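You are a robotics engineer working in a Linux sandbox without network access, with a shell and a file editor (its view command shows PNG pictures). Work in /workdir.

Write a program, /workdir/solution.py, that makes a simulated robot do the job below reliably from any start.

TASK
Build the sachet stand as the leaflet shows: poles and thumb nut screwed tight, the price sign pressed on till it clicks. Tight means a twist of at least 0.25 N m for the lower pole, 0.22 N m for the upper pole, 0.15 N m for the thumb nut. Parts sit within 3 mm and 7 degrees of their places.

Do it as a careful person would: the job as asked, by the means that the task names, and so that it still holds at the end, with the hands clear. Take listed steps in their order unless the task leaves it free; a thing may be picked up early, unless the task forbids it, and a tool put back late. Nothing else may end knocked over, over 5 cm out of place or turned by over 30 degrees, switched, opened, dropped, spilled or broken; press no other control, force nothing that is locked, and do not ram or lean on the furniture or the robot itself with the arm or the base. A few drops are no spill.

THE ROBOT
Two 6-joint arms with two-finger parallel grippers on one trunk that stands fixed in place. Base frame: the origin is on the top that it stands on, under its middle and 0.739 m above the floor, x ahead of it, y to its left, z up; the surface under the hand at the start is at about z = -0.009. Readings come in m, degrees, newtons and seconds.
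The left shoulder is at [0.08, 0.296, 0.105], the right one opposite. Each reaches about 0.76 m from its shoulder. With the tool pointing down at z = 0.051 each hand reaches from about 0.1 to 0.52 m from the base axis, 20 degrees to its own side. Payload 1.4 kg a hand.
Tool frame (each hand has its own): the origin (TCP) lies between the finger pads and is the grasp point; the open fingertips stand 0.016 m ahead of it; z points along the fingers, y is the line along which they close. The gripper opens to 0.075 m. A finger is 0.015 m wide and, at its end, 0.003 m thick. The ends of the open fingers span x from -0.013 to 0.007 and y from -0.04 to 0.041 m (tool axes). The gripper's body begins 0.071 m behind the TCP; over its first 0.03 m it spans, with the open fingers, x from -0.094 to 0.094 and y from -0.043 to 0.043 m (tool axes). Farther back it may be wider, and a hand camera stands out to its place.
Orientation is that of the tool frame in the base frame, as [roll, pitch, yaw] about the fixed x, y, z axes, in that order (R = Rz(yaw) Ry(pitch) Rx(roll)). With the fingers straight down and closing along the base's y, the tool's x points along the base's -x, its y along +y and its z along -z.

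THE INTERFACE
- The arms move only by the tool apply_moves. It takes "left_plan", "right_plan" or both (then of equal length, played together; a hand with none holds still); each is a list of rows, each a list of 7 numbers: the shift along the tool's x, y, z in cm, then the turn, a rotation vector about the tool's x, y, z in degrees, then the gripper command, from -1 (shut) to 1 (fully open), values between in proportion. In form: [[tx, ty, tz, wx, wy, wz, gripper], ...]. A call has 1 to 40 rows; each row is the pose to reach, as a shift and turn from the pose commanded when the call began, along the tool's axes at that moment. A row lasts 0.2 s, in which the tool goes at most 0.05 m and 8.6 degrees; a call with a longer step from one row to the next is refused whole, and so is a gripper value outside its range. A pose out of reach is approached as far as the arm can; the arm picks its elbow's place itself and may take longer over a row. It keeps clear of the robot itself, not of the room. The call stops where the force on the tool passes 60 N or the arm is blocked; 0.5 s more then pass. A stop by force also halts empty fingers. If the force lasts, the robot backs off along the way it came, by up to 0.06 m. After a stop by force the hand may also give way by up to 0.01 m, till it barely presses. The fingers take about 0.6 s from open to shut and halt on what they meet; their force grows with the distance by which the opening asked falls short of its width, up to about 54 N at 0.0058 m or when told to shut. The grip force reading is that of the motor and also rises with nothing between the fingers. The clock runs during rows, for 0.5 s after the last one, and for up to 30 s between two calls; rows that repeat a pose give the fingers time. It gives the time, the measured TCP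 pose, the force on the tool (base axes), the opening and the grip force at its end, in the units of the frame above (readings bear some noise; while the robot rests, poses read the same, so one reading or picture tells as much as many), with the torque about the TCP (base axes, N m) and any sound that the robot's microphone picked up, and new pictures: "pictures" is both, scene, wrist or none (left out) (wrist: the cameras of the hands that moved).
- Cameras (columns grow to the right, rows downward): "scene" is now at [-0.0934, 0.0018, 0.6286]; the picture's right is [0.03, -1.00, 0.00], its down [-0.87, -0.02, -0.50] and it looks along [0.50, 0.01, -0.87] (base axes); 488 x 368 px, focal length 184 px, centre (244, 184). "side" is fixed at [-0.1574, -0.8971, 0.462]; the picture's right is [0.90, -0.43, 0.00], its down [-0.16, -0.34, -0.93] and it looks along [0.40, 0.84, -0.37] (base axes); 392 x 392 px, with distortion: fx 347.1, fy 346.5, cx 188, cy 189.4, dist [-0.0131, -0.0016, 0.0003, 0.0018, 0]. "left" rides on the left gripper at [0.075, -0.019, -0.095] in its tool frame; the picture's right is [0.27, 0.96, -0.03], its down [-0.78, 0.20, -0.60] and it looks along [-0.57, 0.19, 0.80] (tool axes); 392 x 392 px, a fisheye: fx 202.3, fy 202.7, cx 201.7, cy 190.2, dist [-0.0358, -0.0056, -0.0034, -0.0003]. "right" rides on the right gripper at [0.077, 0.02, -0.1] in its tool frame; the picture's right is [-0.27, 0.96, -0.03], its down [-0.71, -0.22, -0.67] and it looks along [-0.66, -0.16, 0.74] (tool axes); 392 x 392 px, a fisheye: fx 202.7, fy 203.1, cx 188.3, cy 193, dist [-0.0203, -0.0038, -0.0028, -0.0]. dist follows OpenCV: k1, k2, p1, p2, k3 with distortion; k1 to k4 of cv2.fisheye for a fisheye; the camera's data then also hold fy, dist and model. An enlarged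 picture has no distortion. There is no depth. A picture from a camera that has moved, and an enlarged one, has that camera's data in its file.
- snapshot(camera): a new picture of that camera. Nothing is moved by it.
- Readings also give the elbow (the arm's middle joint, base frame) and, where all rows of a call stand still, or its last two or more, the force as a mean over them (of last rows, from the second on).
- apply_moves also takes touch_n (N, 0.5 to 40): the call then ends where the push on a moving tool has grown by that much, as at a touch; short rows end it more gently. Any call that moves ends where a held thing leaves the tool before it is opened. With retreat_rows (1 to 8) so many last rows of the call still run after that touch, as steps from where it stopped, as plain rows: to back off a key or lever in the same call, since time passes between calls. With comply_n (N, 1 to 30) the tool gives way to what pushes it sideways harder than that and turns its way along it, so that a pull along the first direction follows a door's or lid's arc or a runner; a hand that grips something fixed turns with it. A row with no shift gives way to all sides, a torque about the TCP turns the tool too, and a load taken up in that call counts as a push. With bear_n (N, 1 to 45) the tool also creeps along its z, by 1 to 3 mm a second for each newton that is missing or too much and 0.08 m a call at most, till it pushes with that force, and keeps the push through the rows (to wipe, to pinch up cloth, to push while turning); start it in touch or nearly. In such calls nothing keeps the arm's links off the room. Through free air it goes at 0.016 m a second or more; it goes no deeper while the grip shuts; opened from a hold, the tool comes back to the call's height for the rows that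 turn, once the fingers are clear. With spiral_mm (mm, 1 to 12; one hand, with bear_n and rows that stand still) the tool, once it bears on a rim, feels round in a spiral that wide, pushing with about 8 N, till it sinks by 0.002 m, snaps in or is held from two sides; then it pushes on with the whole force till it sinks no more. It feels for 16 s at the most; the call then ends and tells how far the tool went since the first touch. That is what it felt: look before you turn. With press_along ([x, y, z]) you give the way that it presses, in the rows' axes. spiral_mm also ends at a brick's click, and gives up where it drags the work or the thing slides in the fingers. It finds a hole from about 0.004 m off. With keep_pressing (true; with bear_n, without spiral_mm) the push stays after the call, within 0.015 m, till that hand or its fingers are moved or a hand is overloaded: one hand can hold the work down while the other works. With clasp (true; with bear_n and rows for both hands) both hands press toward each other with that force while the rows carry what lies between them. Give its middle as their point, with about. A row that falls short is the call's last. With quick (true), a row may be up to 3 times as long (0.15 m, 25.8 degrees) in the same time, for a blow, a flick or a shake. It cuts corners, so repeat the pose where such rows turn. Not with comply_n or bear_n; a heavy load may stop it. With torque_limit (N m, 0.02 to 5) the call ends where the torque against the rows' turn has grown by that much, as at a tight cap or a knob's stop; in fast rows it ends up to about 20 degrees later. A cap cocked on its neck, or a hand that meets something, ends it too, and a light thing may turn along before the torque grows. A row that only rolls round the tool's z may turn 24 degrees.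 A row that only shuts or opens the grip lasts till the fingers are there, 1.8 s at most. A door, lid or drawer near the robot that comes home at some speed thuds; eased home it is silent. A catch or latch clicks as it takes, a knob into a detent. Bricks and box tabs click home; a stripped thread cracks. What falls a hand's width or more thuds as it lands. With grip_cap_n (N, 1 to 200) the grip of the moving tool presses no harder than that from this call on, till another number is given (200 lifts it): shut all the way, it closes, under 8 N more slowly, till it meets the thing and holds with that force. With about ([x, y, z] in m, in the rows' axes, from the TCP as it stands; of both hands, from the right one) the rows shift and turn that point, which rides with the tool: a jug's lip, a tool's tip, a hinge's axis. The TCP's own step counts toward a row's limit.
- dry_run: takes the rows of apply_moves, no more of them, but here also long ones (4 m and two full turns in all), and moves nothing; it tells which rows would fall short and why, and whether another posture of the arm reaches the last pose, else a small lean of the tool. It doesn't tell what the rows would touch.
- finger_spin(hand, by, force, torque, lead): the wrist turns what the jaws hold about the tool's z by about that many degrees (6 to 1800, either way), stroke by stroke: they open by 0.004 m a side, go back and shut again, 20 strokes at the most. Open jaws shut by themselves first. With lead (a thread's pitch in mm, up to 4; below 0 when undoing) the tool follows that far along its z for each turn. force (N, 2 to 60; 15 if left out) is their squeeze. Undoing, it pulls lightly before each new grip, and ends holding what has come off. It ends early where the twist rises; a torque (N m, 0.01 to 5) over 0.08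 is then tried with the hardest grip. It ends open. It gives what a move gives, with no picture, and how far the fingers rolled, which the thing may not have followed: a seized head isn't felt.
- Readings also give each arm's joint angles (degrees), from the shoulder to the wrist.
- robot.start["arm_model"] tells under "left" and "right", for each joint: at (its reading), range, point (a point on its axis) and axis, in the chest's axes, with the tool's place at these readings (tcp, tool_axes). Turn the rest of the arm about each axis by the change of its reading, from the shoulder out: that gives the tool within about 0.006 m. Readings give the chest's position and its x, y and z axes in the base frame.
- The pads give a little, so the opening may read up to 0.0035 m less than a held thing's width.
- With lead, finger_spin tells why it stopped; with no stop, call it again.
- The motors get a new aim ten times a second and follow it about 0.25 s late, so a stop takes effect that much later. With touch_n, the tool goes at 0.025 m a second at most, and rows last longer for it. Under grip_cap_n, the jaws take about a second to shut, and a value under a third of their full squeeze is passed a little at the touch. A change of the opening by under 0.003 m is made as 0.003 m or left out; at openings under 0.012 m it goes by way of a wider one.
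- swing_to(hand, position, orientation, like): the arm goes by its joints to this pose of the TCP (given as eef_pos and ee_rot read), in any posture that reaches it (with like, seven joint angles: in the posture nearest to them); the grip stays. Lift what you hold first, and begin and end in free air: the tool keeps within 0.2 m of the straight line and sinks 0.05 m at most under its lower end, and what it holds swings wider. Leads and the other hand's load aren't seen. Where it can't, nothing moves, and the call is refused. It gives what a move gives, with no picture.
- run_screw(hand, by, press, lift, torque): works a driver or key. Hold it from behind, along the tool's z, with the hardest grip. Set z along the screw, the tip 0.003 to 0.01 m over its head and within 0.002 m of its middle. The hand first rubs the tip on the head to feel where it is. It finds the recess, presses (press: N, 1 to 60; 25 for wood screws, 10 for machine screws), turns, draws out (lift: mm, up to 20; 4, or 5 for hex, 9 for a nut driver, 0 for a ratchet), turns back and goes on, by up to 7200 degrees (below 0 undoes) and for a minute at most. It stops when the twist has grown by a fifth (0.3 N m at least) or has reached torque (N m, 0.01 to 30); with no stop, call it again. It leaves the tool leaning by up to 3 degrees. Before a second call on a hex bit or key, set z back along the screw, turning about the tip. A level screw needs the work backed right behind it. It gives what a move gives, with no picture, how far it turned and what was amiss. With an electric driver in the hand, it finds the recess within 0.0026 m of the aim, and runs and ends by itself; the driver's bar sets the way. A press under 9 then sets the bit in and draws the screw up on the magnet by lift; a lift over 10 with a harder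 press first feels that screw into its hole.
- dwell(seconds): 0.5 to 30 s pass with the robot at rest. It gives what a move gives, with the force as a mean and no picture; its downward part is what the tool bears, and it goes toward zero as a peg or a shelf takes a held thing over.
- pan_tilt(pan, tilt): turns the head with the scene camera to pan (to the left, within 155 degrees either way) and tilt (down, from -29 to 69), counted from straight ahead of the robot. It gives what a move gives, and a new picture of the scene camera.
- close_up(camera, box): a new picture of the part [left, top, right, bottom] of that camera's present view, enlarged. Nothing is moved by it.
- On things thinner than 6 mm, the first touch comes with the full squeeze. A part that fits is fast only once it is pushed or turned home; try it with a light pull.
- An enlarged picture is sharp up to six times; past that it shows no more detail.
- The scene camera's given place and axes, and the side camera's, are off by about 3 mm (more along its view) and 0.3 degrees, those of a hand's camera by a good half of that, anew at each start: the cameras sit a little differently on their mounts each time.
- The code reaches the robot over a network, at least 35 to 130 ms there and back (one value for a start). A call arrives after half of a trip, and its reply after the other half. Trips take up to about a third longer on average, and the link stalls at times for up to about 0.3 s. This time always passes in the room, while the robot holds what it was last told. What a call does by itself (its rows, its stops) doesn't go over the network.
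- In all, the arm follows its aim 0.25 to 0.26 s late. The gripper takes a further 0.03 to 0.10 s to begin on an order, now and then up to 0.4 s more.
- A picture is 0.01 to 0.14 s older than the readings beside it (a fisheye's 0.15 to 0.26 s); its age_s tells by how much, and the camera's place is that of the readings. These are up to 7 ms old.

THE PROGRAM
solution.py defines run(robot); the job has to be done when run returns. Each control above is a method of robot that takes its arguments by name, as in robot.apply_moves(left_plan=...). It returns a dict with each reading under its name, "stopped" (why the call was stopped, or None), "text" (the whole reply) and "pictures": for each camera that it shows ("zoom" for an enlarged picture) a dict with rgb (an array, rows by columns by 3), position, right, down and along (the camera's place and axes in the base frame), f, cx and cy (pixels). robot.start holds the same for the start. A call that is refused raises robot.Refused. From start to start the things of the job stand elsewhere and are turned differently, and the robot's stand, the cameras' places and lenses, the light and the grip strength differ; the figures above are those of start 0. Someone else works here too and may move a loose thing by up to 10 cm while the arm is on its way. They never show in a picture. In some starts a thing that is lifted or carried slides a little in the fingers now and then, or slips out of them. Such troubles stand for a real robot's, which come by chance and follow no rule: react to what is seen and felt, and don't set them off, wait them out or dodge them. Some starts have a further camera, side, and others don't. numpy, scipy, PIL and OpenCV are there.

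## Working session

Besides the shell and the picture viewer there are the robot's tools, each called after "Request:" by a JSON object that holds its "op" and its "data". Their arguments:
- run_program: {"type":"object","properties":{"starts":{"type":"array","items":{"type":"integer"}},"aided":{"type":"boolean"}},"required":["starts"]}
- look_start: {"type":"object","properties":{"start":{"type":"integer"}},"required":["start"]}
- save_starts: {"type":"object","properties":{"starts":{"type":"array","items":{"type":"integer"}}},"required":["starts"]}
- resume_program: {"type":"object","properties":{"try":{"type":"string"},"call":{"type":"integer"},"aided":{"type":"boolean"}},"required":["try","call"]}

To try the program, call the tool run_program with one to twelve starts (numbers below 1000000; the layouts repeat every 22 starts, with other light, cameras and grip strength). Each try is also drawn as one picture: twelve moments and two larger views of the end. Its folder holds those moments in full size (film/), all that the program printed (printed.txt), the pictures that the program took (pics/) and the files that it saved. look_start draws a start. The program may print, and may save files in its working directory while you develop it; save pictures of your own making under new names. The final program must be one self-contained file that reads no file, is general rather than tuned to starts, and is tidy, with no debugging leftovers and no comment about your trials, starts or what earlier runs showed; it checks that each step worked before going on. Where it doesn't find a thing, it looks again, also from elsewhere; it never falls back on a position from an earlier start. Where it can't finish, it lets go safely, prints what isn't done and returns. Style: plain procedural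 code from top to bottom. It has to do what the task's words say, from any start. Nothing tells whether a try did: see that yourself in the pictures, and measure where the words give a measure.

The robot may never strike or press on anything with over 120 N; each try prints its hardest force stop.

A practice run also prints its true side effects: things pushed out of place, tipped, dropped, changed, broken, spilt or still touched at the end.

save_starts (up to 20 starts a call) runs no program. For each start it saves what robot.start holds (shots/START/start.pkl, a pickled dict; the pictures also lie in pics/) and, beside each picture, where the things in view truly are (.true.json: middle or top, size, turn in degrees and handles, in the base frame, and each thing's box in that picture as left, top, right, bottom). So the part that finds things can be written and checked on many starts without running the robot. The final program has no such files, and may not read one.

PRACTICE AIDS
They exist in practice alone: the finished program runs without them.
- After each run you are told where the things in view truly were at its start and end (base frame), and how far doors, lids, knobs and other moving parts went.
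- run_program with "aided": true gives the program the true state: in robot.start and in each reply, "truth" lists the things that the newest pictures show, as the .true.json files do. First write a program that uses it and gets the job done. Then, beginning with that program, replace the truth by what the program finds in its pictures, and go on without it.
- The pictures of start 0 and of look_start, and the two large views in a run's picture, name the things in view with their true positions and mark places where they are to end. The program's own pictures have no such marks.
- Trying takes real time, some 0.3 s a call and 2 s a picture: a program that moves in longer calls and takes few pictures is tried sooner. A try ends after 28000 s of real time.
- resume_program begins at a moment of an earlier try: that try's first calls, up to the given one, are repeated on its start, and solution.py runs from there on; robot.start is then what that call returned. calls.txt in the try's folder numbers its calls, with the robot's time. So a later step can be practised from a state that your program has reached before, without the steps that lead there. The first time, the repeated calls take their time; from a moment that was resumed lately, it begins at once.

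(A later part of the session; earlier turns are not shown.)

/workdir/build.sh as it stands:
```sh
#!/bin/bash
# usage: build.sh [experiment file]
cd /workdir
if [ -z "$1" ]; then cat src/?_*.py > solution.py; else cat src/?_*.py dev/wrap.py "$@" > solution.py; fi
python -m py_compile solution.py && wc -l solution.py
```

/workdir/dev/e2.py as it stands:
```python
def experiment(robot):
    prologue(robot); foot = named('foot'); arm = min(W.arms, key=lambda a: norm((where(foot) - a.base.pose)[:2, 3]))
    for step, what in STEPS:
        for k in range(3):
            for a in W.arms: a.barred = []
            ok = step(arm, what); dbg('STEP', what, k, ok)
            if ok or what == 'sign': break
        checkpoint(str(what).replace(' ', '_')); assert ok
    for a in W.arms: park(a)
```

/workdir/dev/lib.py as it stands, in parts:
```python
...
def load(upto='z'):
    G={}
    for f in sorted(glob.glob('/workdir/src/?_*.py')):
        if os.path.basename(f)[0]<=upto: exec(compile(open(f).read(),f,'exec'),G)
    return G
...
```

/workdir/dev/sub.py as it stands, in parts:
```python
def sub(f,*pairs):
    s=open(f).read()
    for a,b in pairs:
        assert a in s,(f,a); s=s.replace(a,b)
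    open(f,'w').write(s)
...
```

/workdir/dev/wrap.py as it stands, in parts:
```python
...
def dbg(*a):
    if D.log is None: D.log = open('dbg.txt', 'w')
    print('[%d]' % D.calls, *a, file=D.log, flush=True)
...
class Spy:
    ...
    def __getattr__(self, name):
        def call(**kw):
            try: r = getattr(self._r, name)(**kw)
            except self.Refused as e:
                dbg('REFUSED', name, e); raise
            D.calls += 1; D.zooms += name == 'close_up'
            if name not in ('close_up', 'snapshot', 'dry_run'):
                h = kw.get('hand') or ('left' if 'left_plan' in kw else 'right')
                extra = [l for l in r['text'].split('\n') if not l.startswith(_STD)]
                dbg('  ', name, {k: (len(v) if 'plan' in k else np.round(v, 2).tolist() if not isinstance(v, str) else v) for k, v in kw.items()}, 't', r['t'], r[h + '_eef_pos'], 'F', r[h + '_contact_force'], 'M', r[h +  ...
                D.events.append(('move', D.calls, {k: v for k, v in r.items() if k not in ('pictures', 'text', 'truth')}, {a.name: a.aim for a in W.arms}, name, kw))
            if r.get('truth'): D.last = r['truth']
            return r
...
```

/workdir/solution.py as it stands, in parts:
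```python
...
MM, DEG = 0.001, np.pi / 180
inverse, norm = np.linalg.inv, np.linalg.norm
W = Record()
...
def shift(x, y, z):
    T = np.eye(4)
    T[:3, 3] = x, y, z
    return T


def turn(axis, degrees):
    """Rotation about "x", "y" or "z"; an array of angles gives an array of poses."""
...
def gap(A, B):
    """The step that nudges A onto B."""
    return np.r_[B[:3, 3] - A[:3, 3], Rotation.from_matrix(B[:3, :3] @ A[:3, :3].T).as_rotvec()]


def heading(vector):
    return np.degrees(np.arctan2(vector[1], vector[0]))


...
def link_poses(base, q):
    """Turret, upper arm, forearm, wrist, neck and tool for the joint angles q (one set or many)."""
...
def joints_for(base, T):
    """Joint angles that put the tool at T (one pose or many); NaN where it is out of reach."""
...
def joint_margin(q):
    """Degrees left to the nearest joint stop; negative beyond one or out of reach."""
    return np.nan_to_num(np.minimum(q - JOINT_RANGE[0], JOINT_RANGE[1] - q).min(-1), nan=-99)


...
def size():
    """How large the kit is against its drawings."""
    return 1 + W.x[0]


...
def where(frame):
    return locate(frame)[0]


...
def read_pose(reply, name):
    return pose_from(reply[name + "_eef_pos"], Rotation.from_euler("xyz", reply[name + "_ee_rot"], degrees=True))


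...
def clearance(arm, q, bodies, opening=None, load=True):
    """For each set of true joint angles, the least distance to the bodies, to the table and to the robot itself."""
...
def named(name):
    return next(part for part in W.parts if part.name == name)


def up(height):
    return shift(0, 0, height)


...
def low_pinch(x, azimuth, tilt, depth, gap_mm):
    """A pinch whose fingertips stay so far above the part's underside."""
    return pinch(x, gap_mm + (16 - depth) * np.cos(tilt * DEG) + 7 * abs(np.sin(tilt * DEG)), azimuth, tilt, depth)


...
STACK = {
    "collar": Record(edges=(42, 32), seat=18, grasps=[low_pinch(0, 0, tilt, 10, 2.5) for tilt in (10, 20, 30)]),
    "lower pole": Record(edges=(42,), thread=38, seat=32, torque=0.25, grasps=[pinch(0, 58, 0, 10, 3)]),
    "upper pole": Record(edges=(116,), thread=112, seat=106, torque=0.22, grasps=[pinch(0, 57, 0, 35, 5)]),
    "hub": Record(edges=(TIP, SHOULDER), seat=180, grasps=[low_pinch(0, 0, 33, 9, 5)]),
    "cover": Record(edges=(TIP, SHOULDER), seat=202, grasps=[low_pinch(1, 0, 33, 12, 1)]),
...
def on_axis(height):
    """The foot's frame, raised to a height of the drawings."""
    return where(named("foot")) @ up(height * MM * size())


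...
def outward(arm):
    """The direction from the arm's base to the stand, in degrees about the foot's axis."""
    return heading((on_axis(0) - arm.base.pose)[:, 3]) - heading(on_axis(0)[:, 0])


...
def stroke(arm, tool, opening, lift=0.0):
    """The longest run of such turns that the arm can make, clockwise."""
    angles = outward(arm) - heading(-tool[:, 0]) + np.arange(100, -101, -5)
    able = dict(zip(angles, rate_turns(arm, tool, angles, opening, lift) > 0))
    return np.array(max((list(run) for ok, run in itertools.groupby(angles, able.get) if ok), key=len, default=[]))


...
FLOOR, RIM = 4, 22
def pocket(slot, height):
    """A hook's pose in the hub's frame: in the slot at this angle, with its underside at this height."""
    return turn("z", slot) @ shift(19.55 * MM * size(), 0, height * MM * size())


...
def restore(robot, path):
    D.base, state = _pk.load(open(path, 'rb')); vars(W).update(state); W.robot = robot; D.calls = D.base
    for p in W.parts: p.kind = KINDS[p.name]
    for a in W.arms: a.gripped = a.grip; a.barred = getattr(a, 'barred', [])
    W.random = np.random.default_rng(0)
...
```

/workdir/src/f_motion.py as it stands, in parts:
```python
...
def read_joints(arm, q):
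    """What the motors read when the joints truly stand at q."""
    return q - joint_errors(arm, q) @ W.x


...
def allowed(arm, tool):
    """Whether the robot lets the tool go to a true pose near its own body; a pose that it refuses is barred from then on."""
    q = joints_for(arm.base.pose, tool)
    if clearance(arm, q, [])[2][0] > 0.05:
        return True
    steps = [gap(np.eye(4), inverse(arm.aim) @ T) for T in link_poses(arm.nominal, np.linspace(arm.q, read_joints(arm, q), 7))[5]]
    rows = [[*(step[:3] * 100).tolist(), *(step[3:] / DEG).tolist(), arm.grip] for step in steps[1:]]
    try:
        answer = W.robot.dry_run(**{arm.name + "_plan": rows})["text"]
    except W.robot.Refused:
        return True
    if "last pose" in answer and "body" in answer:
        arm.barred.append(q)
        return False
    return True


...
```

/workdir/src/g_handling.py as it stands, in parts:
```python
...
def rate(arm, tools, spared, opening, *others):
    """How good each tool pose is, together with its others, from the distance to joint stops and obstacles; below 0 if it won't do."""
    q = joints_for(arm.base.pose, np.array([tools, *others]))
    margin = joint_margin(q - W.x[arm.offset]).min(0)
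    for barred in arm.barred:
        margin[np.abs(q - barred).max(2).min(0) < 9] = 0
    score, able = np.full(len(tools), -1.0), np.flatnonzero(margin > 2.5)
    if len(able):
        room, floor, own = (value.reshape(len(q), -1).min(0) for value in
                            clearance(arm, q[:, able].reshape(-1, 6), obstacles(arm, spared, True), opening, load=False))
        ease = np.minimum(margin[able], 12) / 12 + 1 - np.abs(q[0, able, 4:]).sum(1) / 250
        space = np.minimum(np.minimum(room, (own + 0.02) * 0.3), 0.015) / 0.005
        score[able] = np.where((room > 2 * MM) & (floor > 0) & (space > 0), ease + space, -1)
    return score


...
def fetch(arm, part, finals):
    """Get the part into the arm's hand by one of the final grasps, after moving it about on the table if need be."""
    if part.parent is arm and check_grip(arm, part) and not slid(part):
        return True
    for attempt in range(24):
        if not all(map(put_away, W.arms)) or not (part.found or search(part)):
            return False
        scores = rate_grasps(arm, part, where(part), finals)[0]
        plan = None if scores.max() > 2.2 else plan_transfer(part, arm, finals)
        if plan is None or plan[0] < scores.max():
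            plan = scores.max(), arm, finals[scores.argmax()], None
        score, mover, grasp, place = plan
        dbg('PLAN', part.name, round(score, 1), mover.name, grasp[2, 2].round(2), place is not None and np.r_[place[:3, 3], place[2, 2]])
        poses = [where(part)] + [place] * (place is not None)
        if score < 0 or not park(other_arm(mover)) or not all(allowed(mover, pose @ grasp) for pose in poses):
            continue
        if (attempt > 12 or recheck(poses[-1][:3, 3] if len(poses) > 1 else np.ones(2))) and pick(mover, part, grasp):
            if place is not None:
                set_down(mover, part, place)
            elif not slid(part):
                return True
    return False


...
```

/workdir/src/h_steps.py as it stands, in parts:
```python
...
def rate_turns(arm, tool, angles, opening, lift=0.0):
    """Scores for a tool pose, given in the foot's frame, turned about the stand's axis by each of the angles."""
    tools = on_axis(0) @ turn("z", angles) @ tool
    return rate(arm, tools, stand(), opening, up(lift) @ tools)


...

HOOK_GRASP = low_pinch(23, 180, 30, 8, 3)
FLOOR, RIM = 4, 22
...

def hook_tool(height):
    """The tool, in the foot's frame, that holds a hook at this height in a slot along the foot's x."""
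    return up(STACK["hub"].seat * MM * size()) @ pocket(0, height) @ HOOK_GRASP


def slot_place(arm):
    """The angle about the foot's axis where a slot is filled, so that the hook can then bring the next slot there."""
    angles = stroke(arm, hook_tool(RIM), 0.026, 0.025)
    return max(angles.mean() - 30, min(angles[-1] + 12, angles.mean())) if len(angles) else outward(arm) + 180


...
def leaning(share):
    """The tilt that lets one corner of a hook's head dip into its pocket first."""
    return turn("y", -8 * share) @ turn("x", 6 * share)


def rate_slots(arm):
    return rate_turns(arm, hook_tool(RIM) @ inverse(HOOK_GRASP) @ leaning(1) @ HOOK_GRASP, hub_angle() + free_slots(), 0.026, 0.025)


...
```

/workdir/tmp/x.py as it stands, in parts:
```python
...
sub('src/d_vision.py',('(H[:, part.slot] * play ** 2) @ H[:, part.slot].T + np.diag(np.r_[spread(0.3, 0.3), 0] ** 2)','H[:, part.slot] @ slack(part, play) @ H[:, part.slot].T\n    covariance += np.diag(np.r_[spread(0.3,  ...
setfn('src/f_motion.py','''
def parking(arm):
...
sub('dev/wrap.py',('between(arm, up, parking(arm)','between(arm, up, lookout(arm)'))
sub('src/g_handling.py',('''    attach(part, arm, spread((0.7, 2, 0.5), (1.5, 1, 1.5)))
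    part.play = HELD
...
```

```bash
cd /workdir && ./dv 017_start0 64 520 'PLAN|SEARCH|EDGE|SEAT|THREAD|TWIST|TIGHT|HEIGHT|HOOK|PRESS|STEP|REFUSED|stopped|reach' 220 | head -90
```

```text
[64] PLAN collar 5.0 right -.98 False
[84] EDGE collar 42 0 [-.2 -.1 36. 0. -0. 178.] 36.239432599621914
[85] EDGE collar 32 0 [-0. .2 27.1 0. -0. 178.] 27.281723317848076
[90] SEAT 1.3578801814398531
[98] HEIGHT collar True .24381223106003702
[98] STEP collar 0 True
[98] PLAN lower pole 3.4 right -.5 [.38 -.32 -.01 1.]
[102] mv r 12} t 128.1 [.208,-.1646,.0569] F [1.1,.4,1.3] M [-.04,.01,-.01] w .0424 .1 right hand out of reach,approached as far as the arm can: row 9 (row 9: the arm would meet the robot's body; short by .007 m and 2.0 
[105] mv r 7} t 129.9 [.2098,-.1635,.0571] F [.4,.3,.3] M [.0,.03,.0] w .0424 .1 right hand out of reach,approached as far as the arm can: row 1 (row 1: the arm would meet the robot's body; short by .01 m and 2.0 degrees
[108] mv r 12} t 131.6 [.2098,-.1632,.0571] F [1.2,-.7,1.8] M [-.03,.01,.02] w .0424 .0 right hand out of reach,approached as far as the arm can: row 1 (row 1: the arm would meet the robot's body; short by .006 m and 1.0
[110] mv r 8} t 133.2 [.2098,-.1632,.0571] F [.2,.1,1.2] M [-.01,.04,.04] w .0424 .0 right hand out of reach,approached as far as the arm can: row 1 (row 1: the arm would meet the robot's body; short by .009 m and 1.0 de
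[112] mv r 8} t 134.9 [.2098,-.1632,.0571] F [.8,-.1,1.1] M [.02,.03,-.03] w .0424 .1 right hand out of reach,approached as far as the arm can: row 1 (row 1: the arm would meet the robot's body; short by .009 m and 1.0 d
[113] PLAN lower pole 3.7 right -.0 [.24 -.08 .01 0.]
[138] PLAN lower pole 4.1 right -.5 [.36 -.28 -.01 1.]
[145] mv r 5} t 165.7 [.1972,-.1433,.0099] F [-.2,.5,2.3] M [-.19,.14,-.02] w .0428 .0 right hand out of reach,approached as far as the arm can: row 4 (row 4: the arm would meet the robot's body; short by .007 m and .0 d
[147] mv r 2} t 167.3 [.1974,-.1433,.0099] F [-.3,.6,3.0] M [-.18,.15,-.06] w .0428 .0 right hand out of reach,approached as far as the arm can: row 1 (row 1: the arm would meet the robot's body; short by .009 m and 1.0 
[149] mv r 2} t 168.9 [.1975,-.1434,.0098] F [.4,1.0,2.8] M [-.2,.16,-.01] w .0428 .0 right hand out of reach,approached as far as the arm can: row 1 (row 1: the arm would meet the robot's body; short by .011 m and 1.0 d
[150] PLAN lower pole 3.6 right -.64 [.37 -.28 -.01 1.]
[151] PLAN lower pole 3.9 right -.34 [.41 .1 .01 0.]
[174] PLAN lower pole 4.5 right -.64 [.35 -.28 -.01 1.]
[195] PLAN lower pole 5.0 right -.98 False
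[224] EDGE lower pole 42 0 [-.3 -.3 37.6 -0. 0. 54.2] 37.91310636500282
[225] THREAD -.21851750735069686
[236] TWIST 0 .02 h 5.3 41
[240] TWIST 1 .02 h 4.6 41
[244] TWIST 2 .06 h 3.9 41
[250] TWIST 3 .03 h 3.2 41
[254] TWIST 4 .06 h 2.5 41
[258] TWIST 5 .04 h 1.8 41
[264] TWIST 6 .04 h .7 41
[268] TWIST 7 .28 h .0 41
[277] TIGHT [.1 .27 .32 .52] [1.4,-1.0,8.7]
[286] HEIGHT lower pole True -.1605521670645551
[286] STEP lower pole 0 True
[286] PLAN upper pole 5.0 right -.82 False
[311] EDGE upper pole 116 0 [-2.9 -.2 114.4 .2 -.2 -144.3] 115.11795441030516
[313] EDGE upper pole 116 1 [-.1 .6 110. .1 -.2 -144.5] 110.70151732415627
[314] THREAD -1.1843719867844698
[324] TWIST 0 .05 h 5.1 29
[328] TWIST 1 .03 h 4.6 29
[332] TWIST 2 .1 h 4.1 29
[337] TWIST 3 .07 h 3.5 29
[341] TWIST 4 .1 h 3.0 29
[345] TWIST 5 .01 h 2.5 29
[351] TWIST 6 .04 h 2.1 29
[355] TWIST 7 .05 h 1.6 29
[359] TWIST 8 .06 h 1.1 29
[365] TWIST 9 .0 h .6 29
[369] TWIST 10 .04 h .1 29
[373] TWIST 11 .21 h -.4 30
[382] TIGHT [.12 .24 .42 .46] [1.7,-1.8,10.4]
[391] HEIGHT upper pole True -.45042599908427405
[391] STEP upper pole 0 True
[391] PLAN hub 5.0 right -.84 False
[398] PLAN hub 4.9 right -.84 False
[423] EDGE hub 232.7 0 [-.6 -.6 225.9 0. 0. -134.3] 227.19029537828618
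[424] EDGE hub 210.6 0 [-.2 -.4 204.6 -.1 -0. -134.3] 205.8160808009242
[427] SEAT -.6667353880734765
[436] HEIGHT hub True -.3893917864069465
[436] STEP hub 0 True
[488] PLAN hook 4.9 right -.87 False
[496] STEP 1 0 False
```

```bash
cd /workdir && ./dv 017_start0 436 462 . 200
```

```text
[436] fit scene hub sup .68 sh .34 sur 1 mm [.1 -.1 .1] deg [-.2 .4 .4]
[436] HEIGHT hub True -.3893917864069465
[436] STEP hub 0 True
[436] CHECKPOINT hub
[437] mv r 10} t 735.4 [.3449,-.1687,.216] F [1.4,.6,1.3] M [-.05,.01,-.03] w .0745 .1
[438] fit right upper pole sup .66 sh .54 sur 3 mm [.8 -.3 -1.2] deg [2.7 11.5 -3.4]
[439] fit right hub sup .64 sh .91 sur 0 mm [-0. -.1 .1] deg [0. .2 .1]
[440] mv r 9} t 738.0 [.3626,-.1556,.1804] F [.1,.5,1.8] M [-.04,.05,.06] w .0745 .2
[441] mv r 2} t 739.7 [.3628,-.1552,.1805] F [-1.4,-.8,1.5] M [-.04,.02,-.02] w .0555 53.9
[442] mv r 3} t 741.0 [.3627,-.1557,.1813] F [-1.4,-.9,-2.4] M [-.01,-.04,.04] w .0555 54.1
[443] mv r 2} t 741.9 [.3627,-.1552,.182] F [-1.0,-1.2,-.6] M [.03,.0,.04] w .0555 54.4
[444] mv r 2} t 743.1 [.3626,-.1552,.182] F [.5,-.2,.1] M [.0,-.02,.05] w .0615 .0
[445] mv r 2} t 744.3 [.3626,-.1552,.182] F [.7,-.3,-.2] M [-.02,-.03,.0] w .0745 .1
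[446] mv r 8} t 746.5 [.3453,-.1673,.2184] F [-.5,-.8,-2.5] M [-.02,-.06,-.05] w .0745 .1
[447] fit right upper pole sup .70 sh .55 sur 1 mm [-.2 -.3 -.4] deg [0. -1. .1]
[448] fit right hub sup .65 sh .91 sur 0 mm [0. -.2 .5] deg [-0. -.1 .1]
[449] fit scene hub sup .72 sh .44 sur 2 mm [.4 .1 .3] deg [-.7 .7 .3]
[450] mv r 4} t 748.4 [.3437,-.1685,.2169] F [1.2,.5,1.1] M [-.04,.04,-.01] w .0745 .0
[451] fit right upper pole sup .68 sh .54 sur 1 mm [.2 .2 .8] deg [-.1 -2. .5]
[452] fit right hub sup .63 sh .91 sur 0 mm [.1 -.1 .1] deg [-.1 0. .1]
[453] mv r 10} t 751.2 [.3625,-.1569,.182] F [.3,-.4,.9] M [.0,.04,.04] w .0745 .1
[454] mv r 2} t 752.9 [.362,-.1556,.1822] F [-1.2,.1,1.5] M [-.01,.0,.03] w .0555 54.0
[455] mv r 3} t 754.1 [.3613,-.1553,.1828] F [-2.2,-.7,-2.5] M [.04,-.03,-.05] w .0555 54.2
[456] mv r 2} t 755.1 [.3616,-.1556,.1827] F [-.8,.4,-.4] M [-.01,-.01,-.05] w .0555 54.0
[457] mv r 2} t 756.1 [.3617,-.1558,.1827] F [.1,-.4,-.9] M [-.02,.01,.02] w .0615 .0
[458] mv r 2} t 757.3 [.3615,-.1555,.1827] F [-.3,-.2,.0] M [.02,.01,.03] w .0745 .0
[459] mv r 7} t 759.3 [.3441,-.1672,.2168] F [.1,.9,-1.5] M [-.07,-.06,-.01] w .0745 .0
[460] fit right upper pole sup .68 sh .56 sur 1 mm [-.1 -.4 -.3] deg [1.6 9.7 -2.9]
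[461] fit right hub sup .66 sh .91 sur 2 mm [.6 -0. -.2] deg [-.3 -.6 .2]
[462] fit scene hub sup .73 sh .43 sur 2 mm [.5 .4 .4] deg [-.7 .9 .3]
```

```bash
cd /workdir && cat > tmp/d1.py <<'E'
import sys
exec(open('solution.py').read())
for r in ('017_start0','017_start6','017_start2'):
    restore(None,'runs/%s/ck_hub.pkl'%r)
    foot=named('foot'); arm=min(W.arms, key=lambda a: norm((where(foot) - a.base.pose)[:2, 3]))
    print(r, arm.name, norm((where(foot) - a.base.pose)[:2, 3]), size(), W.x[arm.offset])
    for tilt in (30,35,40,45):
      for x in (23,):
        G=low_pinch(x,180,tilt,8,3)
        tool=up(STACK["hub"].seat * MM * size()) @ pocket(0, RIM) @ G
        angles = outward(arm) - heading(-tool[:, 0]) + np.arange(100, -101, -20)
        tools=on_axis(0) @ turn("z", angles) @ tool
        q=joints_for(arm.base.pose, np.array([tools, up(0.025)@tools]))
        print(tilt, joint_margin(q-W.x[arm.offset]).min(0).round(0), len(stroke(arm,tool,0.026,0.025)), q[1,5].round(0))
E
python tmp/d1.py; ./dv 017_start2 355 520 'PLAN|SEARCH|EDGE|SEAT|THREAD|TWIST|TIGHT|HEIGHT|HOOK|PRESS|STEP|REFUSED|stopped|reach' 220 | head -40
```

```text
[366] mv l 22} t 645.9 [.2528,-.1126,.1893] F [-.2,.0,-1.9] M [.0,-.02,.02] w .0 41.7 stopped in row 6 (left hand): the held thing left the tool; the commanded pose is now the measured one
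[366] STEP hub 0 False
[366] SEARCH hub
[369] PLAN hub 5.0 left -.84 False
[394] EDGE hub 232.7 0 [-1.3 .7 227.8 .2 -.3 -91.8] 225.30889602098964
[395] EDGE hub 210.6 0 [.5 .2 211.2 -.7 .7 -91.8] 208.8956191862996
[397] EDGE hub 210.6 1 [.5 -.1 207.4 -0. .1 -91.7] 205.13039552449098
[399] SEAT 1.3406054714623394
[407] HEIGHT hub True -.018558977185392678
[407] STEP hub 1 True
[407] PLAN hook 4.8 left -.87 False
[433] HOOK down [.22 -1.24 .7 6.16 -7.44 .63]
[437] HOOK wiggled [.32 -.15 -3.81 5.94 -8.06 .92]
[438] HOOK level [.47 .4 -4.97 .21 .05 -0.]
[439] HOOK deeper [-.74 .41 -11.63 .01 .24 .09]
[440] HOOK deeper [-.36 -.01 -18.1 .11 .1 .07]
[450] HOOK end [-.01 .02 .46 -.92 2. .31]
[450] STEP 1 0 True
[498] PLAN hook 4.5 left -.87 False
[508] STEP 2 0 FalseTraceback (most recent call last):
  File "/workdir/tmp/d1.py", line 6, in <module>
    print(r, arm.name, norm((where(foot) - a.base.pose)[:2, 3]), size(), W.x[arm.offset])
                                           ^
NameError: name 'a' is not defined
```

```bash
cd /workdir && sed -i 's/print(r, arm.name, norm((where(foot) - a.base.pose)/print(r, arm.name, norm((where(foot) - arm.base.pose)/' tmp/d1.py && python tmp/d1.py
```

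```text
017_start0 right 0.3589157182858961 0.9942525033996846 [-0.09 -0.21 -0.17 -5.16 -1.6  -2.57]
30 [-99. -30. -12.   2.  11.  14.  11.   2. -12. -30. -99.] 15 [25. -4. 85. 69.  0.  0.]
35 [-99. -31. -10.   6.  17.  20.  17.   7. -10. -31. -99.] 19 [25. -9. 92. 63.  0.  0.]
40 [-99. -33.  -8.  11.  23.  26.  23.  11.  -8. -33. -99.] 19 [ 25. -14.  98.  56.   0.   0.]
45 [-99. -35.  -7.  15.  29.  33.  29.  15.  -7. -34. -99.] 21 [ 25. -19. 104.  50.   0.   0.]
017_start6 right 0.3601379407607447 1.0661901991948985 [-0.19 -0.16 -0.01 -0.12  2.3  -0.28]
30 [-99. -99. -13.   2.  11.  14.  12.   3. -12. -39. -99.] 16 [36. -2. 80. 73.  1.  0.]
35 [-99. -41. -11.   7.  17.  21.  18.   7. -10. -38. -99.] 19 [36. -8. 86. 67.  1.  0.]
40 [-99. -40.  -9.  11.  23.  28.  24.  12.  -8. -38. -99.] 20 [ 36. -12.  93.  60.   1.   0.]
45 [-99. -41.  -7.  16.  30.  34.  30.  16.  -6. -39. -99.] 21 [ 36. -17.  99.  54.   1.   0.]
017_start2 left 0.3875068414374784 1.0112359380752642 [-0.19 -0.63 -0.08  4.32  0.17 -1.1 ]
30 [-99. -99.  -8.   8.  18.  21.  17.   8.  -8. -99. -99.] 19 [-40.   3.  76.  72.  -0.  -0.]
35 [-99. -99.  -5.  13.  24.  28.  24.  13.  -5. -99. -99.] 21 [-40.  -3.  83.  65.  -0.  -0.]
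40 [-99. -99.  -2.  19.  31.  35.  31.  18.  -3. -99. -99.] 23 [-40.  -8.  90.  58.  -0.  -0.]
45 [-99. -99.  -0.  24.  37.  42.  37.  23.  -1. -99. -99.] 23 [-40. -12.  97.  51.  -0.  -0.]
```

```bash
cd /workdir && sed -n '96,104p;136,152p' runs/017_start0/calls.txt | cut -c1-250; grep -m3 "would meet" runs/017_start0/dbg.txt | cut -c150-700; ./dv 017_start2 353 372 . 230
```

```text
96 124.8 s close_up
97 125.0 s close_up
98 125.1 s close_up
99 125.4 s dry_run
100 125.5 s close_up
101 125.6 s close_up
102 128.1 s apply_moves
103 128.9 s swing_to
104 129.0 s close_up
136 156.8 s apply_moves
137 159.3 s apply_moves
138 159.3 s close_up
139 159.6 s dry_run
140 159.7 s close_up
141 162.2 s apply_moves
142 162.2 s close_up
143 164.1 s apply_moves
144 164.2 s close_up
145 165.7 s apply_moves
146 166.5 s swing_to
147 167.3 s apply_moves
148 168.1 s swing_to
149 168.9 s apply_moves
150 169.7 s swing_to
151 169.8 s dry_run
152 170.1 s dry_run
h, approached as far as the arm can: row 9 (row 9: the arm would meet the robot's body; short by 0.007 m and 2.0 degrees)
pproached as far as the arm can: row 1 (row 1: the arm would meet the robot's body; short by 0.01 m and 2.0 degrees)
ch, approached as far as the arm can: row 1 (row 1: the arm would meet the robot's body; short by 0.006 m and 1.0 degrees)
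[353] fit scene upper pole sup .91 sh .30 sur 1 mm [0. -.4 -.3] deg [-.1 .5 1.3]
[353] HEIGHT upper pole True -.10612106621512396
[353] STEP upper pole 0 True
[353] CHECKPOINT upper_pole
[353] PLAN hub 5.0 left -.84 False
[355] mv l 28} t 634.1 [.147,-.1578,.0826] F [.1,-2.5,1.4] M [.05,-.01,.01] w .075 .1
[356] fit left hub sup .66 sh 1.00 sur 1 mm [-.3 .6 .7] deg [-.1 -.1 -.2]
[357] mv l 7} t 636.2 [.1485,-.1552,.0468] F [.2,-.6,1.1] M [.02,-.01,.04] w .075 .0
[358] fit left hub sup .60 sh 1.00 sur 5 mm [.9 .3 .1] deg [-.1 .2 -.3]
[359] mv l 6} t 638.1 [.1481,-.1562,.0277] F [-1.1,-.2,.9] M [.07,-.01,-.01] w .075 .0
[360] mv l 2} t 639.0 [.1485,-.1562,.0288] F [.2,-3.7,-.9] M [.08,-.06,-.02] w .075 .1
[361] mv l 2} t 640.0 [.1483,-.1531,.0278] F [.5,-2.5,-.2] M [-.02,.03,-.01] w .075 .1
[362] mv l 2} t 641.7 [.1483,-.1526,.0274] F [.5,-1.5,-.4] M [-.07,-.01,-.01] w .0577 54.9
[363] mv l 7} t 643.6 [.1486,-.1506,.0621] F [.5,.5,-2.5] M [-.03,.0,-.04] w .0577 54.5
[364] fit left hub sup .54 sh .92 sur 0 mm [0. .3 .7] deg [-0. -.1 0.]
[365] fit scene upper pole sup .71 sh .67 sur 3 mm [.6 -.3 2.9] deg [-.9 -10.2 -17.7]
[366] mv l 22} t 645.9 [.2528,-.1126,.1893] F [-.2,.0,-1.9] M [.0,-.02,.02] w .0 41.7 stopped in row 6 (left hand): the held thing left the tool; the commanded pose is now the measured one
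[366] STEP hub 0 False
[366] SEARCH hub
[367] mv l 16} t 649.7 [.2832,.2494,.3188] F [-.9,-.2,2.0] M [-.02,-.07,-.03] w .0 41.8
[369] fit scene hub sup .73 sh 1.00 sur 0 mm [-.9 .2 -.1] deg [-0. -.1 -.3]
[369] PLAN hub 5.0 left -.84 False
[370] mv l 22} t 654.9 [.2132,-.1381,.073] F [.4,-.2,.3] M [-.01,.05,-.02] w .075 .0
[371] fit left hub sup .68 sh 1.00 sur 0 mm [-.2 .3 .3] deg [-.1 0. -.1]
[372] mv l 6} t 656.8 [.2121,-.142,.0457] F [.5,1.4,.5] M [.06,.05,.02] w .075 .1
```

```bash
cd /workdir && cat > tmp/d2.py <<'E'
exec(open('solution.py').read())
restore(None,'runs/017_start0/ck_collar.pkl')
ev=_pk.load(open('runs/017_start0/events.pkl','rb'))
arm=W.arms[1]
for e in ev:
    if e[0]=='move' and 98<e[1]<200 and e[4]=='apply_moves' and 'right_plan' in e[5]:
        q=joints_for(arm.nominal, read_pose(e[2],'right')); qa=joints_for(arm.nominal,e[3]['right'])
        c=clearance(arm,np.array([q,qa]),[])[2]
        if c.min()<0.03: print(e[1], q.round(0), (c*1000).round(0), e[2]['right_eef_pos'])
E
python tmp/d2.py
```

```text
102 [ 37. -27. 141.  44.  11.  18.] [-6. -9.] [0.208, -0.1646, 0.0569]
105 [ 37. -27. 141.  43.  11.  18.] [-5. -9.] [0.2098, -0.1635, 0.0571]
108 [ 38. -27. 141.  43.  11.  18.] [ -4. -10.] [0.2098, -0.1632, 0.0571]
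110 [ 38. -27. 141.  43.  11.  18.] [ -4. -10.] [0.2098, -0.1632, 0.0571]
112 [ 38. -27. 141.  43.  11.  18.] [ -4. -10.] [0.2098, -0.1632, 0.0571]
141 [ 48. -27. 142.  40.   1.   1.] [-0. -1.] [0.197, -0.1422, 0.0542]
143 [ 48. -24. 148.  31.   1.   1.] [-1. -2.] [0.1974, -0.1429, 0.0226]
145 [ 48. -23. 151.  28.   1.   1.] [-1. -3.] [0.1972, -0.1433, 0.0099]
147 [ 48. -23. 151.  28.   1.   1.] [-1. -3.] [0.1974, -0.1433, 0.0099]
149 [ 48. -23. 151.  28.   1.   1.] [-1. -4.] [0.1975, -0.1434, 0.0098]
158 [ 48.  -9. 136.  39.   2.   1.] [29. 28.] [0.2093, -0.1318, 0.0217]
160 [ 48.  -8. 139.  34.   1.   1.] [29. 27.] [0.2083, -0.1304, 0.004]
162 [ 47.  -8. 139.  34.   1.   1.] [31. 23.] [0.2117, -0.1307, 0.0058]
163 [ 47.  -8. 139.  34.   1.   1.] [29. 23.] [0.2105, -0.1321, 0.005]
164 [ 47. -12. 134.  43.   1.   1.] [26. 30.] [0.2079, -0.1343, 0.0385]
```

```bash
cd /workdir && cat dev/selfc.py | head -30; python dev/selfc.py 2>&1 | tail -25
```

```text
import sys,re; sys.path.insert(0,'dev')
from lib import *
globals().update(G:=load('f'))
np.set_printoptions(precision=0,suppress=True,linewidth=170)
o=pickle.load(open('runs/011_start0/dry.pkl','rb')); s=pickle.load(open('runs/007_start0/log.pkl','rb'))[0]
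begin(Record(start=s)); arm=W.arms[1]; arm.opening=0.0375
allb=G['ARM_BEADS']; rows=[]
for p,q,l,t in o:
    if 'joint' in t: continue
    sh=0 if 'every' in t else max(float(re.search(r'short by ([\d.]+)',t).group(1))*1e3,0.5)
    if sh:
        T1=link_poses(arm.nominal,q)[5]; T0=link_poses(arm.nominal,parking(arm))[5]; g=gap(T0,T1); q=joints_for(arm.nominal,nudged(T0,g*(1-sh/1e3/norm(g[:3]))))
    L=link_poses(arm.nominal,q); G['ARM_BEADS']=allb[allb[:,0]>=3]
    B=[[(np.eye(4),disc(50,0,100),1)],[(shift(0,0,.1)@turn('y',-14),disc(22,0,600),1)],[(arm.nominal,disc(50,0,60),1),(L[0],ARM_SOLIDS[0][1],1)],[(L[1],ARM_SOLIDS[1][1],1)],[(arm.nominal,block((-40,40),(-100,100),(-10,12)),1)]]
    d=[clearance(arm,q,b)[0][0]*1e3 for b in B]; G['ARM_BEADS']=allb
    K=link_poses(W.arms[0].nominal,l); d.append(clearance(arm,q,[(K[k],b,1) for k,b in ARM_SOLIDS+[(5,b) for b in hand_solids(75,0)]])[0][0]*1e3)
    rows.append([p,sh]+d+list(q))
R=np.array(rows); ok=R[:,1]==0
print('ok smallest'); print(np.sort(R[ok,2:8],0)[[0,1,2,4,8]])
F=R[~ok&(R[:,0]==0)]; m=F[:,2:7].min(1); print('stop dist',np.nanpercentile(m,[5,25,50,75,95,100]),np.bincount(F[:,2:7].argmin(1))); print(F[np.argsort(-m)[:10]])
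F=R[~ok&(R[:,0]==1)]; print('other',np.nanpercentile(F[:,7],[5,25,50,75,95,100]))
for q in ([34.,-32,156,26,17,20],[32.,-33,142,41,15,19],[33.,-31,137,43,17,20]):
    q=np.array(q);L=link_poses(arm.nominal,q); G['ARM_BEADS']=allb[allb[:,0]>=3]
    print([clearance(arm,q,[(L[k],ARM_SOLIDS[k][1],1)])[0]*1e3 for k in (0,1)])
ok smallest
[[-25.  -9. -29. -32.   9. -32.]
 [-16.   1. -27. -29.  12. -28.]
 [-14.   3. -24. -27.  14. -27.]
 [-10.   5. -22. -21.  26. -26.]
 [  1.  13. -17. -14.  33. -25.]]
stop dist [-37. -22. -12.  -3.   9.  20.] [28 61 56 91]
[[   0.  158.   65.   20.   56.   64.  176.  310.  124.  -28.  119.   62.  -28.  -38.]
 [   0.   47.   17.   17.   78.   88.   99.  298.  130.  -33.  140.   42.  -54.  -63.]
 [   0.   91.   58.   15.  106.  121.  181.  294.  125.  -31.  125.   58.  -45.  -82.]
 [   0.  110.   16.   14.   75.   74.  145.  240.   72.  -22.  133.   48.   32.  -48.]
 [   0.  181.   98.   12.   41.   44.  160.  287.  130.  -24.  125.   53.  -70.   -4.]
 [   0.  159.   75.   12.  139.  153.  220.  230.  102.  -32.  124.   47.  -30. -101.]
 [   0.   20.  121.  149.   12.   12.   25.  279.   58.    8.  139.   73.  -22.   35.]
 [   0.  130.   24.   14.   12.   25.  113.  303.  122.  -30.  132.   51.  -42.  -28.]
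 [   0.  272.   76.   11.   29.   14.  131.  291.  118.  -11.  119.   88.  -48.  -54.]
 [   0.   74.   43.   11.  104.  115.  149.  284.  126.  -21.  123.   63.  -54.  -84.]]
other [-27. -20.  -2.  19.  47.  81.]
[array([-11.]), array([44.])]
[array([-1.]), array([6.])]
[array([12.]), array([19.])]
```

```bash
cd /workdir && cat > tmp/p.py <<'E'
import sys; sys.path.insert(0,'dev')
from sub import *
sub('src/h_steps.py',
("HOOK_GRASP = low_pinch(23, 180, 30, 8, 3)","HOOK_GRASP = low_pinch(23, 180, 36, 8, 3)"),
('''def hook_tool(height):
    """The tool, in the foot's frame, that holds a hook at this height in a slot along the foot's x."""
    return up(STACK["hub"].seat * MM * size()) @ pocket(0, height) @ HOOK_GRASP
''','''def hook_tool():
    """The tool, in the foot's frame, that holds a hook over a slot along the foot's x."""
    return up(STACK["hub"].seat * MM * size()) @ pocket(0, RIM) @ leaning(1) @ HOOK_GRASP
'''),
("angles = stroke(arm, hook_tool(RIM), 0.026, 0.025)","angles = stroke(arm, hook_tool(), 0.026, 0.025)"),
("min(angles[-1] + 12, angles.mean())","min(angles[-1] + 15, angles.mean())"),
("rate_turns(arm, hook_tool(RIM) @ inverse(HOOK_GRASP) @ leaning(1) @ HOOK_GRASP, ","rate_turns(arm, hook_tool(), "))
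sub('src/f_motion.py',
('''    q = joints_for(arm.base.pose, tool)
    if clearance(arm, q, [])[2][0] > 0.05:
        return True
    steps = [gap(np.eye(4), inverse(arm.aim) @ T) for T in link_poses(arm.nominal, np.linspace(arm.q, read_joints(arm, q), 7))[5]]
''','''    q = joints_for(arm.base.pose, tool)
    if clearance(arm, q, [])[2][0] > 0.05:
        return True
    folded = read_joints(arm, q) + [-arm.side, -1, 2, 2, 0, 0]
    steps = [gap(np.eye(4), inverse(arm.aim) @ T) for T in link_poses(arm.nominal, np.linspace(arm.q, folded, 7))[5]]
'''))
sub('src/g_handling.py',
("(own + 0.02) * 0.3","(own + 0.012) * 0.3"),
("not all(allowed(mover, pose @ grasp) for pose in poses):","not all(allowed(mover, up(z) @ T @ grasp) for T in poses for z in (0, 0.05)):"))
sub('dev/wrap.py',("            if r.get('truth')","            if name == 'dry_run' and 'every' not in r['text']: dbg('DRY', r['text'][:300].replace('\\n', ' '))\n            if r.get('truth')"))
E
python tmp/p.py && ./build.sh dev/hx.py dev/e2.py && cat > tmp/d1.py <<'E'
exec(open('solution.py').read())
for r in ('017_start0','017_start6','017_start2'):
    restore(None,'runs/%s/ck_hub.pkl'%r)
    foot=named('foot'); arm=min(W.arms, key=lambda a: norm((where(foot) - a.base.pose)[:2, 3]))
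    for dx in (0,-0.03,-0.06):
        foot.pose=shift(dx,0,0)@foot.pose
        s=stroke(arm,hook_tool(),0.026,0.025); s2=stroke(arm,up(180*MM*size())@pocket(0,FLOOR)@HOOK_GRASP,0.026)
        print(r, norm((where(foot) - arm.base.pose)[:2, 3]).round(3), s[[0,-1]] if len(s) else s, slot_place(arm), s2[[0,-1]])
        foot.pose=shift(-dx,0,0)@foot.pose
E
python tmp/d1.py
```

```text
1702 solution.py
017_start0 0.359 [151.95  81.95] 96.94976682372663 [-199.07 -309.07]
017_start0 0.332 [149.12  84.12] 99.12064192793545 [-196.9 -306.9]
017_start0 0.305 [151.67  91.67] 106.67152084192873 [-194.35 -304.35]
017_start6 0.36 [88.17 18.17] 33.16976615324964 [-262.85 -377.85]
017_start6 0.337 [91.24 21.24] 36.23734790945278 [-259.78 -374.78]
017_start6 0.314 [89.75 24.75] 39.75359922109237 [-256.26 -366.26]
017_start2 0.388 [363.9 283.9] 298.8971298506553 [  17.88 -112.12]
017_start2 0.365 [365.82 275.82] 290.81983668275814 [  14.8 -115.2]
017_start2 0.344 [362.36 272.36] 287.35637581981797 [  11.34 -118.66]
```

```bash
cd /workdir && sed -i 's/turn("x", 6 \* share)/turn("x", -6 * share)/' src/h_steps.py && ./build.sh dev/hx.py dev/e2.py && python tmp/d1.py | head -4
```

```text
1702 solution.py
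017_start0 0.359 [-230.09 -300.09] -285.085133475066 [-199.07 -309.07]
017_start0 0.332 [-227.91 -292.91] -277.91425837085717 [-196.9 -306.9]
017_start0 0.305 [-230.36 -290.36] -275.3633794568639 [-194.35 -304.35]
017_start6 0.36 [-293.87 -363.87] -348.86513414554304 [-262.85 -377.85]
```

Request:
{"op": "run_program", "data": {"starts": [0,6,2,3], "aided": true}}

```text
start 0: the program ran to its end; ended at 674 s after 548 calls; force stops 0; side effects: none; picture: runs/018_start0/film.png
truly, at the start (base frame, m): stand foot middle [0.367, -0.145, 0.012], turned 101.0 degrees; collar middle [0.339, 0.037, -0.002], turned -59.0 degrees; slotted hub middle [0.352, 0.192, 0.002], turned -12.0 degrees; hook arm middle [0.099, 0.002, 0.004], turned 108.0 degrees; hook arm middle [0.166, -0.24, 0.004], turned -36.0 degrees; hook arm middle [0.249, -0.004, 0.004], turned -110.0 degrees; hook arm middle [0.221, 0.103, 0.004], turned -138.0 degrees; hook arm middle [0.139, -0.024, 0.004], turned -87.0 degrees; hook arm middle [0.466, 0.037, 0.004], turned -115.0 degrees; hub cover middle [0.413, -0.403, -0.005], turned 106.0 degrees; lower pole middle [0.209, -0.133, 0.004], turned -123.0 degrees; upper pole middle [0.492, -0.244, 0.054], turned -118.0 degrees; thumb nut middle [0.262, -0.29, -0.003], turned 159.0 degrees; price sign middle [0.176, -0.353, 0.008], turned 105.0 degrees; rosette middle [0.347, -0.512, 0.0], turned -44.0 degrees; rosette middle [0.428, -0.551, 0.0], turned -125.0 degrees
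truly, at the end (base frame, m): stand foot middle [0.367, -0.145, 0.012], turned 101.0 degrees; collar middle [0.367, -0.145, 0.016], turned -85.0 degrees; slotted hub middle [0.352, 0.192, 0.002], turned -12.0 degrees; hook arm middle [0.099, 0.002, 0.004], turned 108.0 degrees; hook arm middle [0.166, -0.24, 0.004], turned -36.0 degrees; hook arm middle [0.249, -0.004, 0.004], turned -110.0 degrees; hook arm middle [0.221, 0.103, 0.004], turned -138.0 degrees; hook arm middle [0.139, -0.024, 0.004], turned -87.0 degrees; hook arm middle [0.466, 0.037, 0.004], turned -115.0 degrees; hub cover middle [0.413, -0.403, -0.005], turned 106.0 degrees; lower pole middle [0.402, -0.287, 0.004], turned 108.0 degrees; upper pole middle [0.492, -0.244, 0.054], turned -118.0 degrees; thumb nut middle [0.262, -0.29, -0.003], turned 159.0 degrees; price sign middle [0.176, -0.353, 0.008], turned 105.0 degrees; rosette middle [0.347, -0.512, 0.0], turned -44.0 degrees; rosette middle [0.428, -0.551, 0.0], turned -125.0 degrees
cal 64; colla 97; search lower pole; search lower pole; search lower pole; search lower pole; search lower pole; search lower pole; search lower pole; search lower pole; search lower pole; search lower pole; search lower pole; search lower pole; search lower pole; search lower pole; search lower pole; search lower pole; search lower pole; search lower pole; search lower pole; search lower pole; search lower pole; search lower pole; search lower pole; search lower pole; search lower pole; search lower pole; search lower pole; search lower pole; search lower pole; search lower pole; search lower pole; search lower pole; search lower pole; search lower pole; search lower pole; search lower pole; search lower pole; search lower pole; search lower pole; search lower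 pole; search lower pole; search lower pole; search lower pole; search lower pole; search lower pole; search lower pole; search lower pole; search lower pole; search lower pole; search lower pole; search lower pole; search lower pole; search lower pole; search lower pole; search lower pole; search lower pole; search lower pole; search lower pole; search lower pole; search lower pole; search lower pole; search lower pole; search lower pole; search lower pole; search lower pole; search lower pole; search lower pole; search lower pole; search lower pole; search lower pole; lower 548;      ~~~~~~~~~~^^^^^^^^^^^^
  File "solution.py", line 1701, in experiment
    checkpoint(str(what).replace(' ', '_')); assert ok
                                                    ^^
AssertionError

calls 548 real s 494

start 6: the program ran to its end; ended at 610 s after 400 calls; force stops 0; side effects: none; picture: runs/018_start6/film.png
truly, at the start (base frame, m): stand foot middle [0.353, -0.087, 0.013], turned 174.0 degrees; collar middle [0.466, 0.035, -0.001], turned -162.0 degrees; slotted hub middle [0.168, -0.355, 0.003], turned 28.0 degrees; hook arm middle [0.165, 0.036, 0.005], turned 169.0 degrees; hook arm middle [0.204, -0.039, 0.005], turned 69.0 degrees; hook arm middle [0.452, -0.192, 0.005], turned -76.0 degrees; hook arm middle [0.179, 0.149, 0.005], turned 54.0 degrees; hook arm middle [0.324, 0.369, 0.005], turned -85.0 degrees; hook arm middle [0.361, 0.083, 0.005], turned -72.0 degrees; hub cover middle [0.221, -0.208, -0.005], turned 27.0 degrees; lower pole middle [0.437, 0.177, 0.004], turned 137.0 degrees; upper pole middle [0.368, -0.227, 0.059], turned -92.0 degrees; thumb nut middle [0.283, 0.107, -0.003], turned 143.0 degrees; price sign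 middle [0.517, 0.229, 0.009], turned -167.0 degrees; rosette middle [0.419, -0.432, -0.001], turned -60.0 degrees; rosette middle [0.254, -0.433, -0.001], turned -112.0 degrees
truly, at the end (base frame, m): stand foot middle [0.35, -0.088, 0.013], turned 171.0 degrees; collar middle [0.351, -0.089, 0.018], turned 168.0 degrees; slotted hub middle [0.168, -0.355, 0.003], turned 28.0 degrees; hook arm middle [0.165, 0.036, 0.005], turned 169.0 degrees; hook arm middle [0.204, -0.039, 0.005], turned 69.0 degrees; hook arm middle [0.452, -0.192, 0.005], turned -76.0 degrees; hook arm middle [0.179, 0.149, 0.005], turned 54.0 degrees; hook arm middle [0.324, 0.369, 0.005], turned -85.0 degrees; hook arm middle [0.361, 0.083, 0.005], turned -72.0 degrees; hub cover middle [0.221, -0.208, -0.005], turned 27.0 degrees; lower pole middle [0.35, -0.088, 0.07], turned 135.0 degrees; upper pole middle [0.35, -0.088, 0.172], turned -168.0 degrees; thumb nut middle [0.283, 0.107, -0.003], turned 143.0 degrees; price sign middle [0.517, 0.229, 0.009], turned -167.0 degrees; plug-in bulb middle [0.179, -0.423, 0.0], turned -99.0 degrees; rosette middle [0.254, -0.433, -0.001], turned -112.0 degrees
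cal 64; colla 101; lower 228; upper 315; hub 400;      ~~~~~~~~~~^^^^^^^^^^^^
  File "solution.py", line 1701, in experiment
    checkpoint(str(what).replace(' ', '_')); assert ok
                                                    ^^
AssertionError

calls 400 real s 563

start 2: the program ran to its end; ended at 924 s after 578 calls; force stops 0; side effects: none; picture: runs/018_start2/film.png
truly, at the start (base frame, m): stand foot middle [0.371, 0.047, 0.012], turned -172.0 degrees; collar middle [0.151, 0.058, -0.002], turned 178.0 degrees; slotted hub middle [0.162, -0.141, 0.002], turned 58.0 degrees; hook arm middle [0.354, 0.425, 0.004], turned -123.0 degrees; hook arm middle [0.456, 0.203, 0.004], turned -83.0 degrees; hook arm middle [0.186, 0.465, 0.004], turned 78.0 degrees; hook arm middle [0.088, 0.146, 0.004], turned -147.0 degrees; hook arm middle [0.481, 0.333, 0.004], turned 88.0 degrees; hook arm middle [0.234, 0.256, 0.004], turned 121.0 degrees; hub cover middle [0.348, -0.164, -0.005], turned -125.0 degrees; lower pole middle [0.298, 0.254, 0.004], turned 91.0 degrees; upper pole middle [0.446, -0.1, 0.055], turned -101.0 degrees; thumb nut middle [0.368, 0.271, -0.003], turned 95.0 degrees; price sign middle [0.165, 0.384, 0.008], turned 168.0 degrees; rosette middle [0.329, -0.27, -0.001], turned -77.0 degrees; rosette middle [0.418, -0.366, -0.001], turned -63.0 degrees
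truly, at the end (base frame, m): stand foot middle [0.371, 0.047, 0.012], turned -173.0 degrees; collar middle [0.371, 0.048, 0.016], turned -155.0 degrees; slotted hub middle [0.371, 0.047, 0.185], turned -76.0 degrees; hook arm middle [0.384, -0.005, 0.189], turned -76.0 degrees; hook arm middle [0.32, 0.062, 0.189], turned 164.0 degrees; hook arm middle [0.259, -0.103, 0.004], turned 26.0 degrees; hook arm middle [0.088, 0.146, 0.004], turned -147.0 degrees; hook arm middle [0.333, 0.01, 0.188], turned -136.0 degrees; hook arm middle [0.234, 0.256, 0.004], turned 121.0 degrees; hub cover middle [0.348, -0.164, -0.005], turned -125.0 degrees; lower pole middle [0.371, 0.047, 0.066], turned 111.0 degrees; upper pole middle [0.371, 0.047, 0.162], turned 155.0 degrees; thumb nut middle [0.368, 0.271, -0.003], turned 95.0 degrees; price sign middle [0.165, 0.384, 0.008], turned 168.0 degrees; rosette middle [0.329, -0.27, -0.001], turned -77.0 degrees; plug-in bulb middle [0.202, -0.28, -0.001], turned -44.0 degrees
cal 60; colla 92; lower 202; upper 308; hub 350; 1 394; 2 476; 3 540; 4 578;      ~~~~~~~~~~^^^^^^^^^^^^
  File "solution.py", line 1701, in experiment
    checkpoint(str(what).replace(' ', '_')); assert ok
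                                                    ^^
AssertionError

calls 578 real s 1043

start 3: the program ran to its end; ended at 1017 s after 641 calls; force stops 0; side effects: none; picture: runs/018_start3/film.png
truly, at the start (base frame, m): stand foot middle [0.332, 0.036, 0.019], turned -105.0 degrees; collar middle [0.309, -0.144, 0.006], turned 61.0 degrees; slotted hub middle [0.454, 0.003, 0.01], turned -74.0 degrees; hook arm middle [0.481, 0.215, 0.012], turned -41.0 degrees; hook arm middle [0.119, 0.01, 0.012], turned -37.0 degrees; hook arm middle [0.475, 0.152, 0.012], turned -171.0 degrees; hook arm middle [0.509, 0.384, 0.012], turned -112.0 degrees; hook arm middle [0.269, -0.272, 0.012], turned 78.0 degrees; hook arm middle [0.127, 0.279, 0.012], turned 76.0 degrees; hub cover middle [0.18, -0.091, 0.003], turned 179.0 degrees; lower pole middle [0.328, 0.356, 0.011], turned -124.0 degrees; upper pole middle [0.396, -0.136, 0.061], turned -145.0 degrees; thumb nut middle [0.175, 0.056, 0.005], turned -174.0 degrees; price sign middle [0.256, 0.152, 0.015], turned 84.0 degrees; rosette middle [0.405, -0.412, 0.007], turned -71.0 degrees; rosette middle [0.304, -0.375, 0.007], turned -83.0 degrees
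truly, at the end (base frame, m): stand foot middle [0.332, 0.04, 0.019], turned -112.0 degrees; collar middle [0.332, 0.04, 0.023], turned 69.0 degrees; slotted hub middle [0.332, 0.04, 0.188], turned -135.0 degrees; hook arm middle [0.345, -0.01, 0.193], turned -75.0 degrees; hook arm middle [0.295, 0.003, 0.193], turned -135.0 degrees; hook arm middle [0.368, 0.077, 0.193], turned 45.0 degrees; hook arm middle [0.382, 0.027, 0.193], turned -15.0 degrees; hook arm middle [0.281, 0.053, 0.193], turned 165.0 degrees; hook arm middle [0.127, 0.279, 0.012], turned 76.0 degrees; hub cover middle [0.18, -0.091, 0.003], turned 179.0 degrees; lower pole middle [0.332, 0.04, 0.072], turned -34.0 degrees; upper pole middle [0.332, 0.04, 0.167], turned 84.0 degrees; thumb nut middle [0.175, 0.056, 0.005], turned -174.0 degrees; price sign middle [0.256, 0.152, 0.015], turned 84.0 degrees; plug-in bulb middle [0.232, -0.369, 0.007], turned -128.0 degrees; rosette middle [0.304, -0.375, 0.007], turned -83.0 degrees
cal 64; colla 91; lower 202; upper 302; hub 341; 1 385; 2 429; 3 512; 4 577; 5 641; 6 641;      ~~~~~~~~~~^^^^^^^^^^^^
  File "solution.py", line 1701, in experiment
    checkpoint(str(what).replace(' ', '_')); assert ok
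                                                    ^^
AssertionError

calls 641 real s 1122
```

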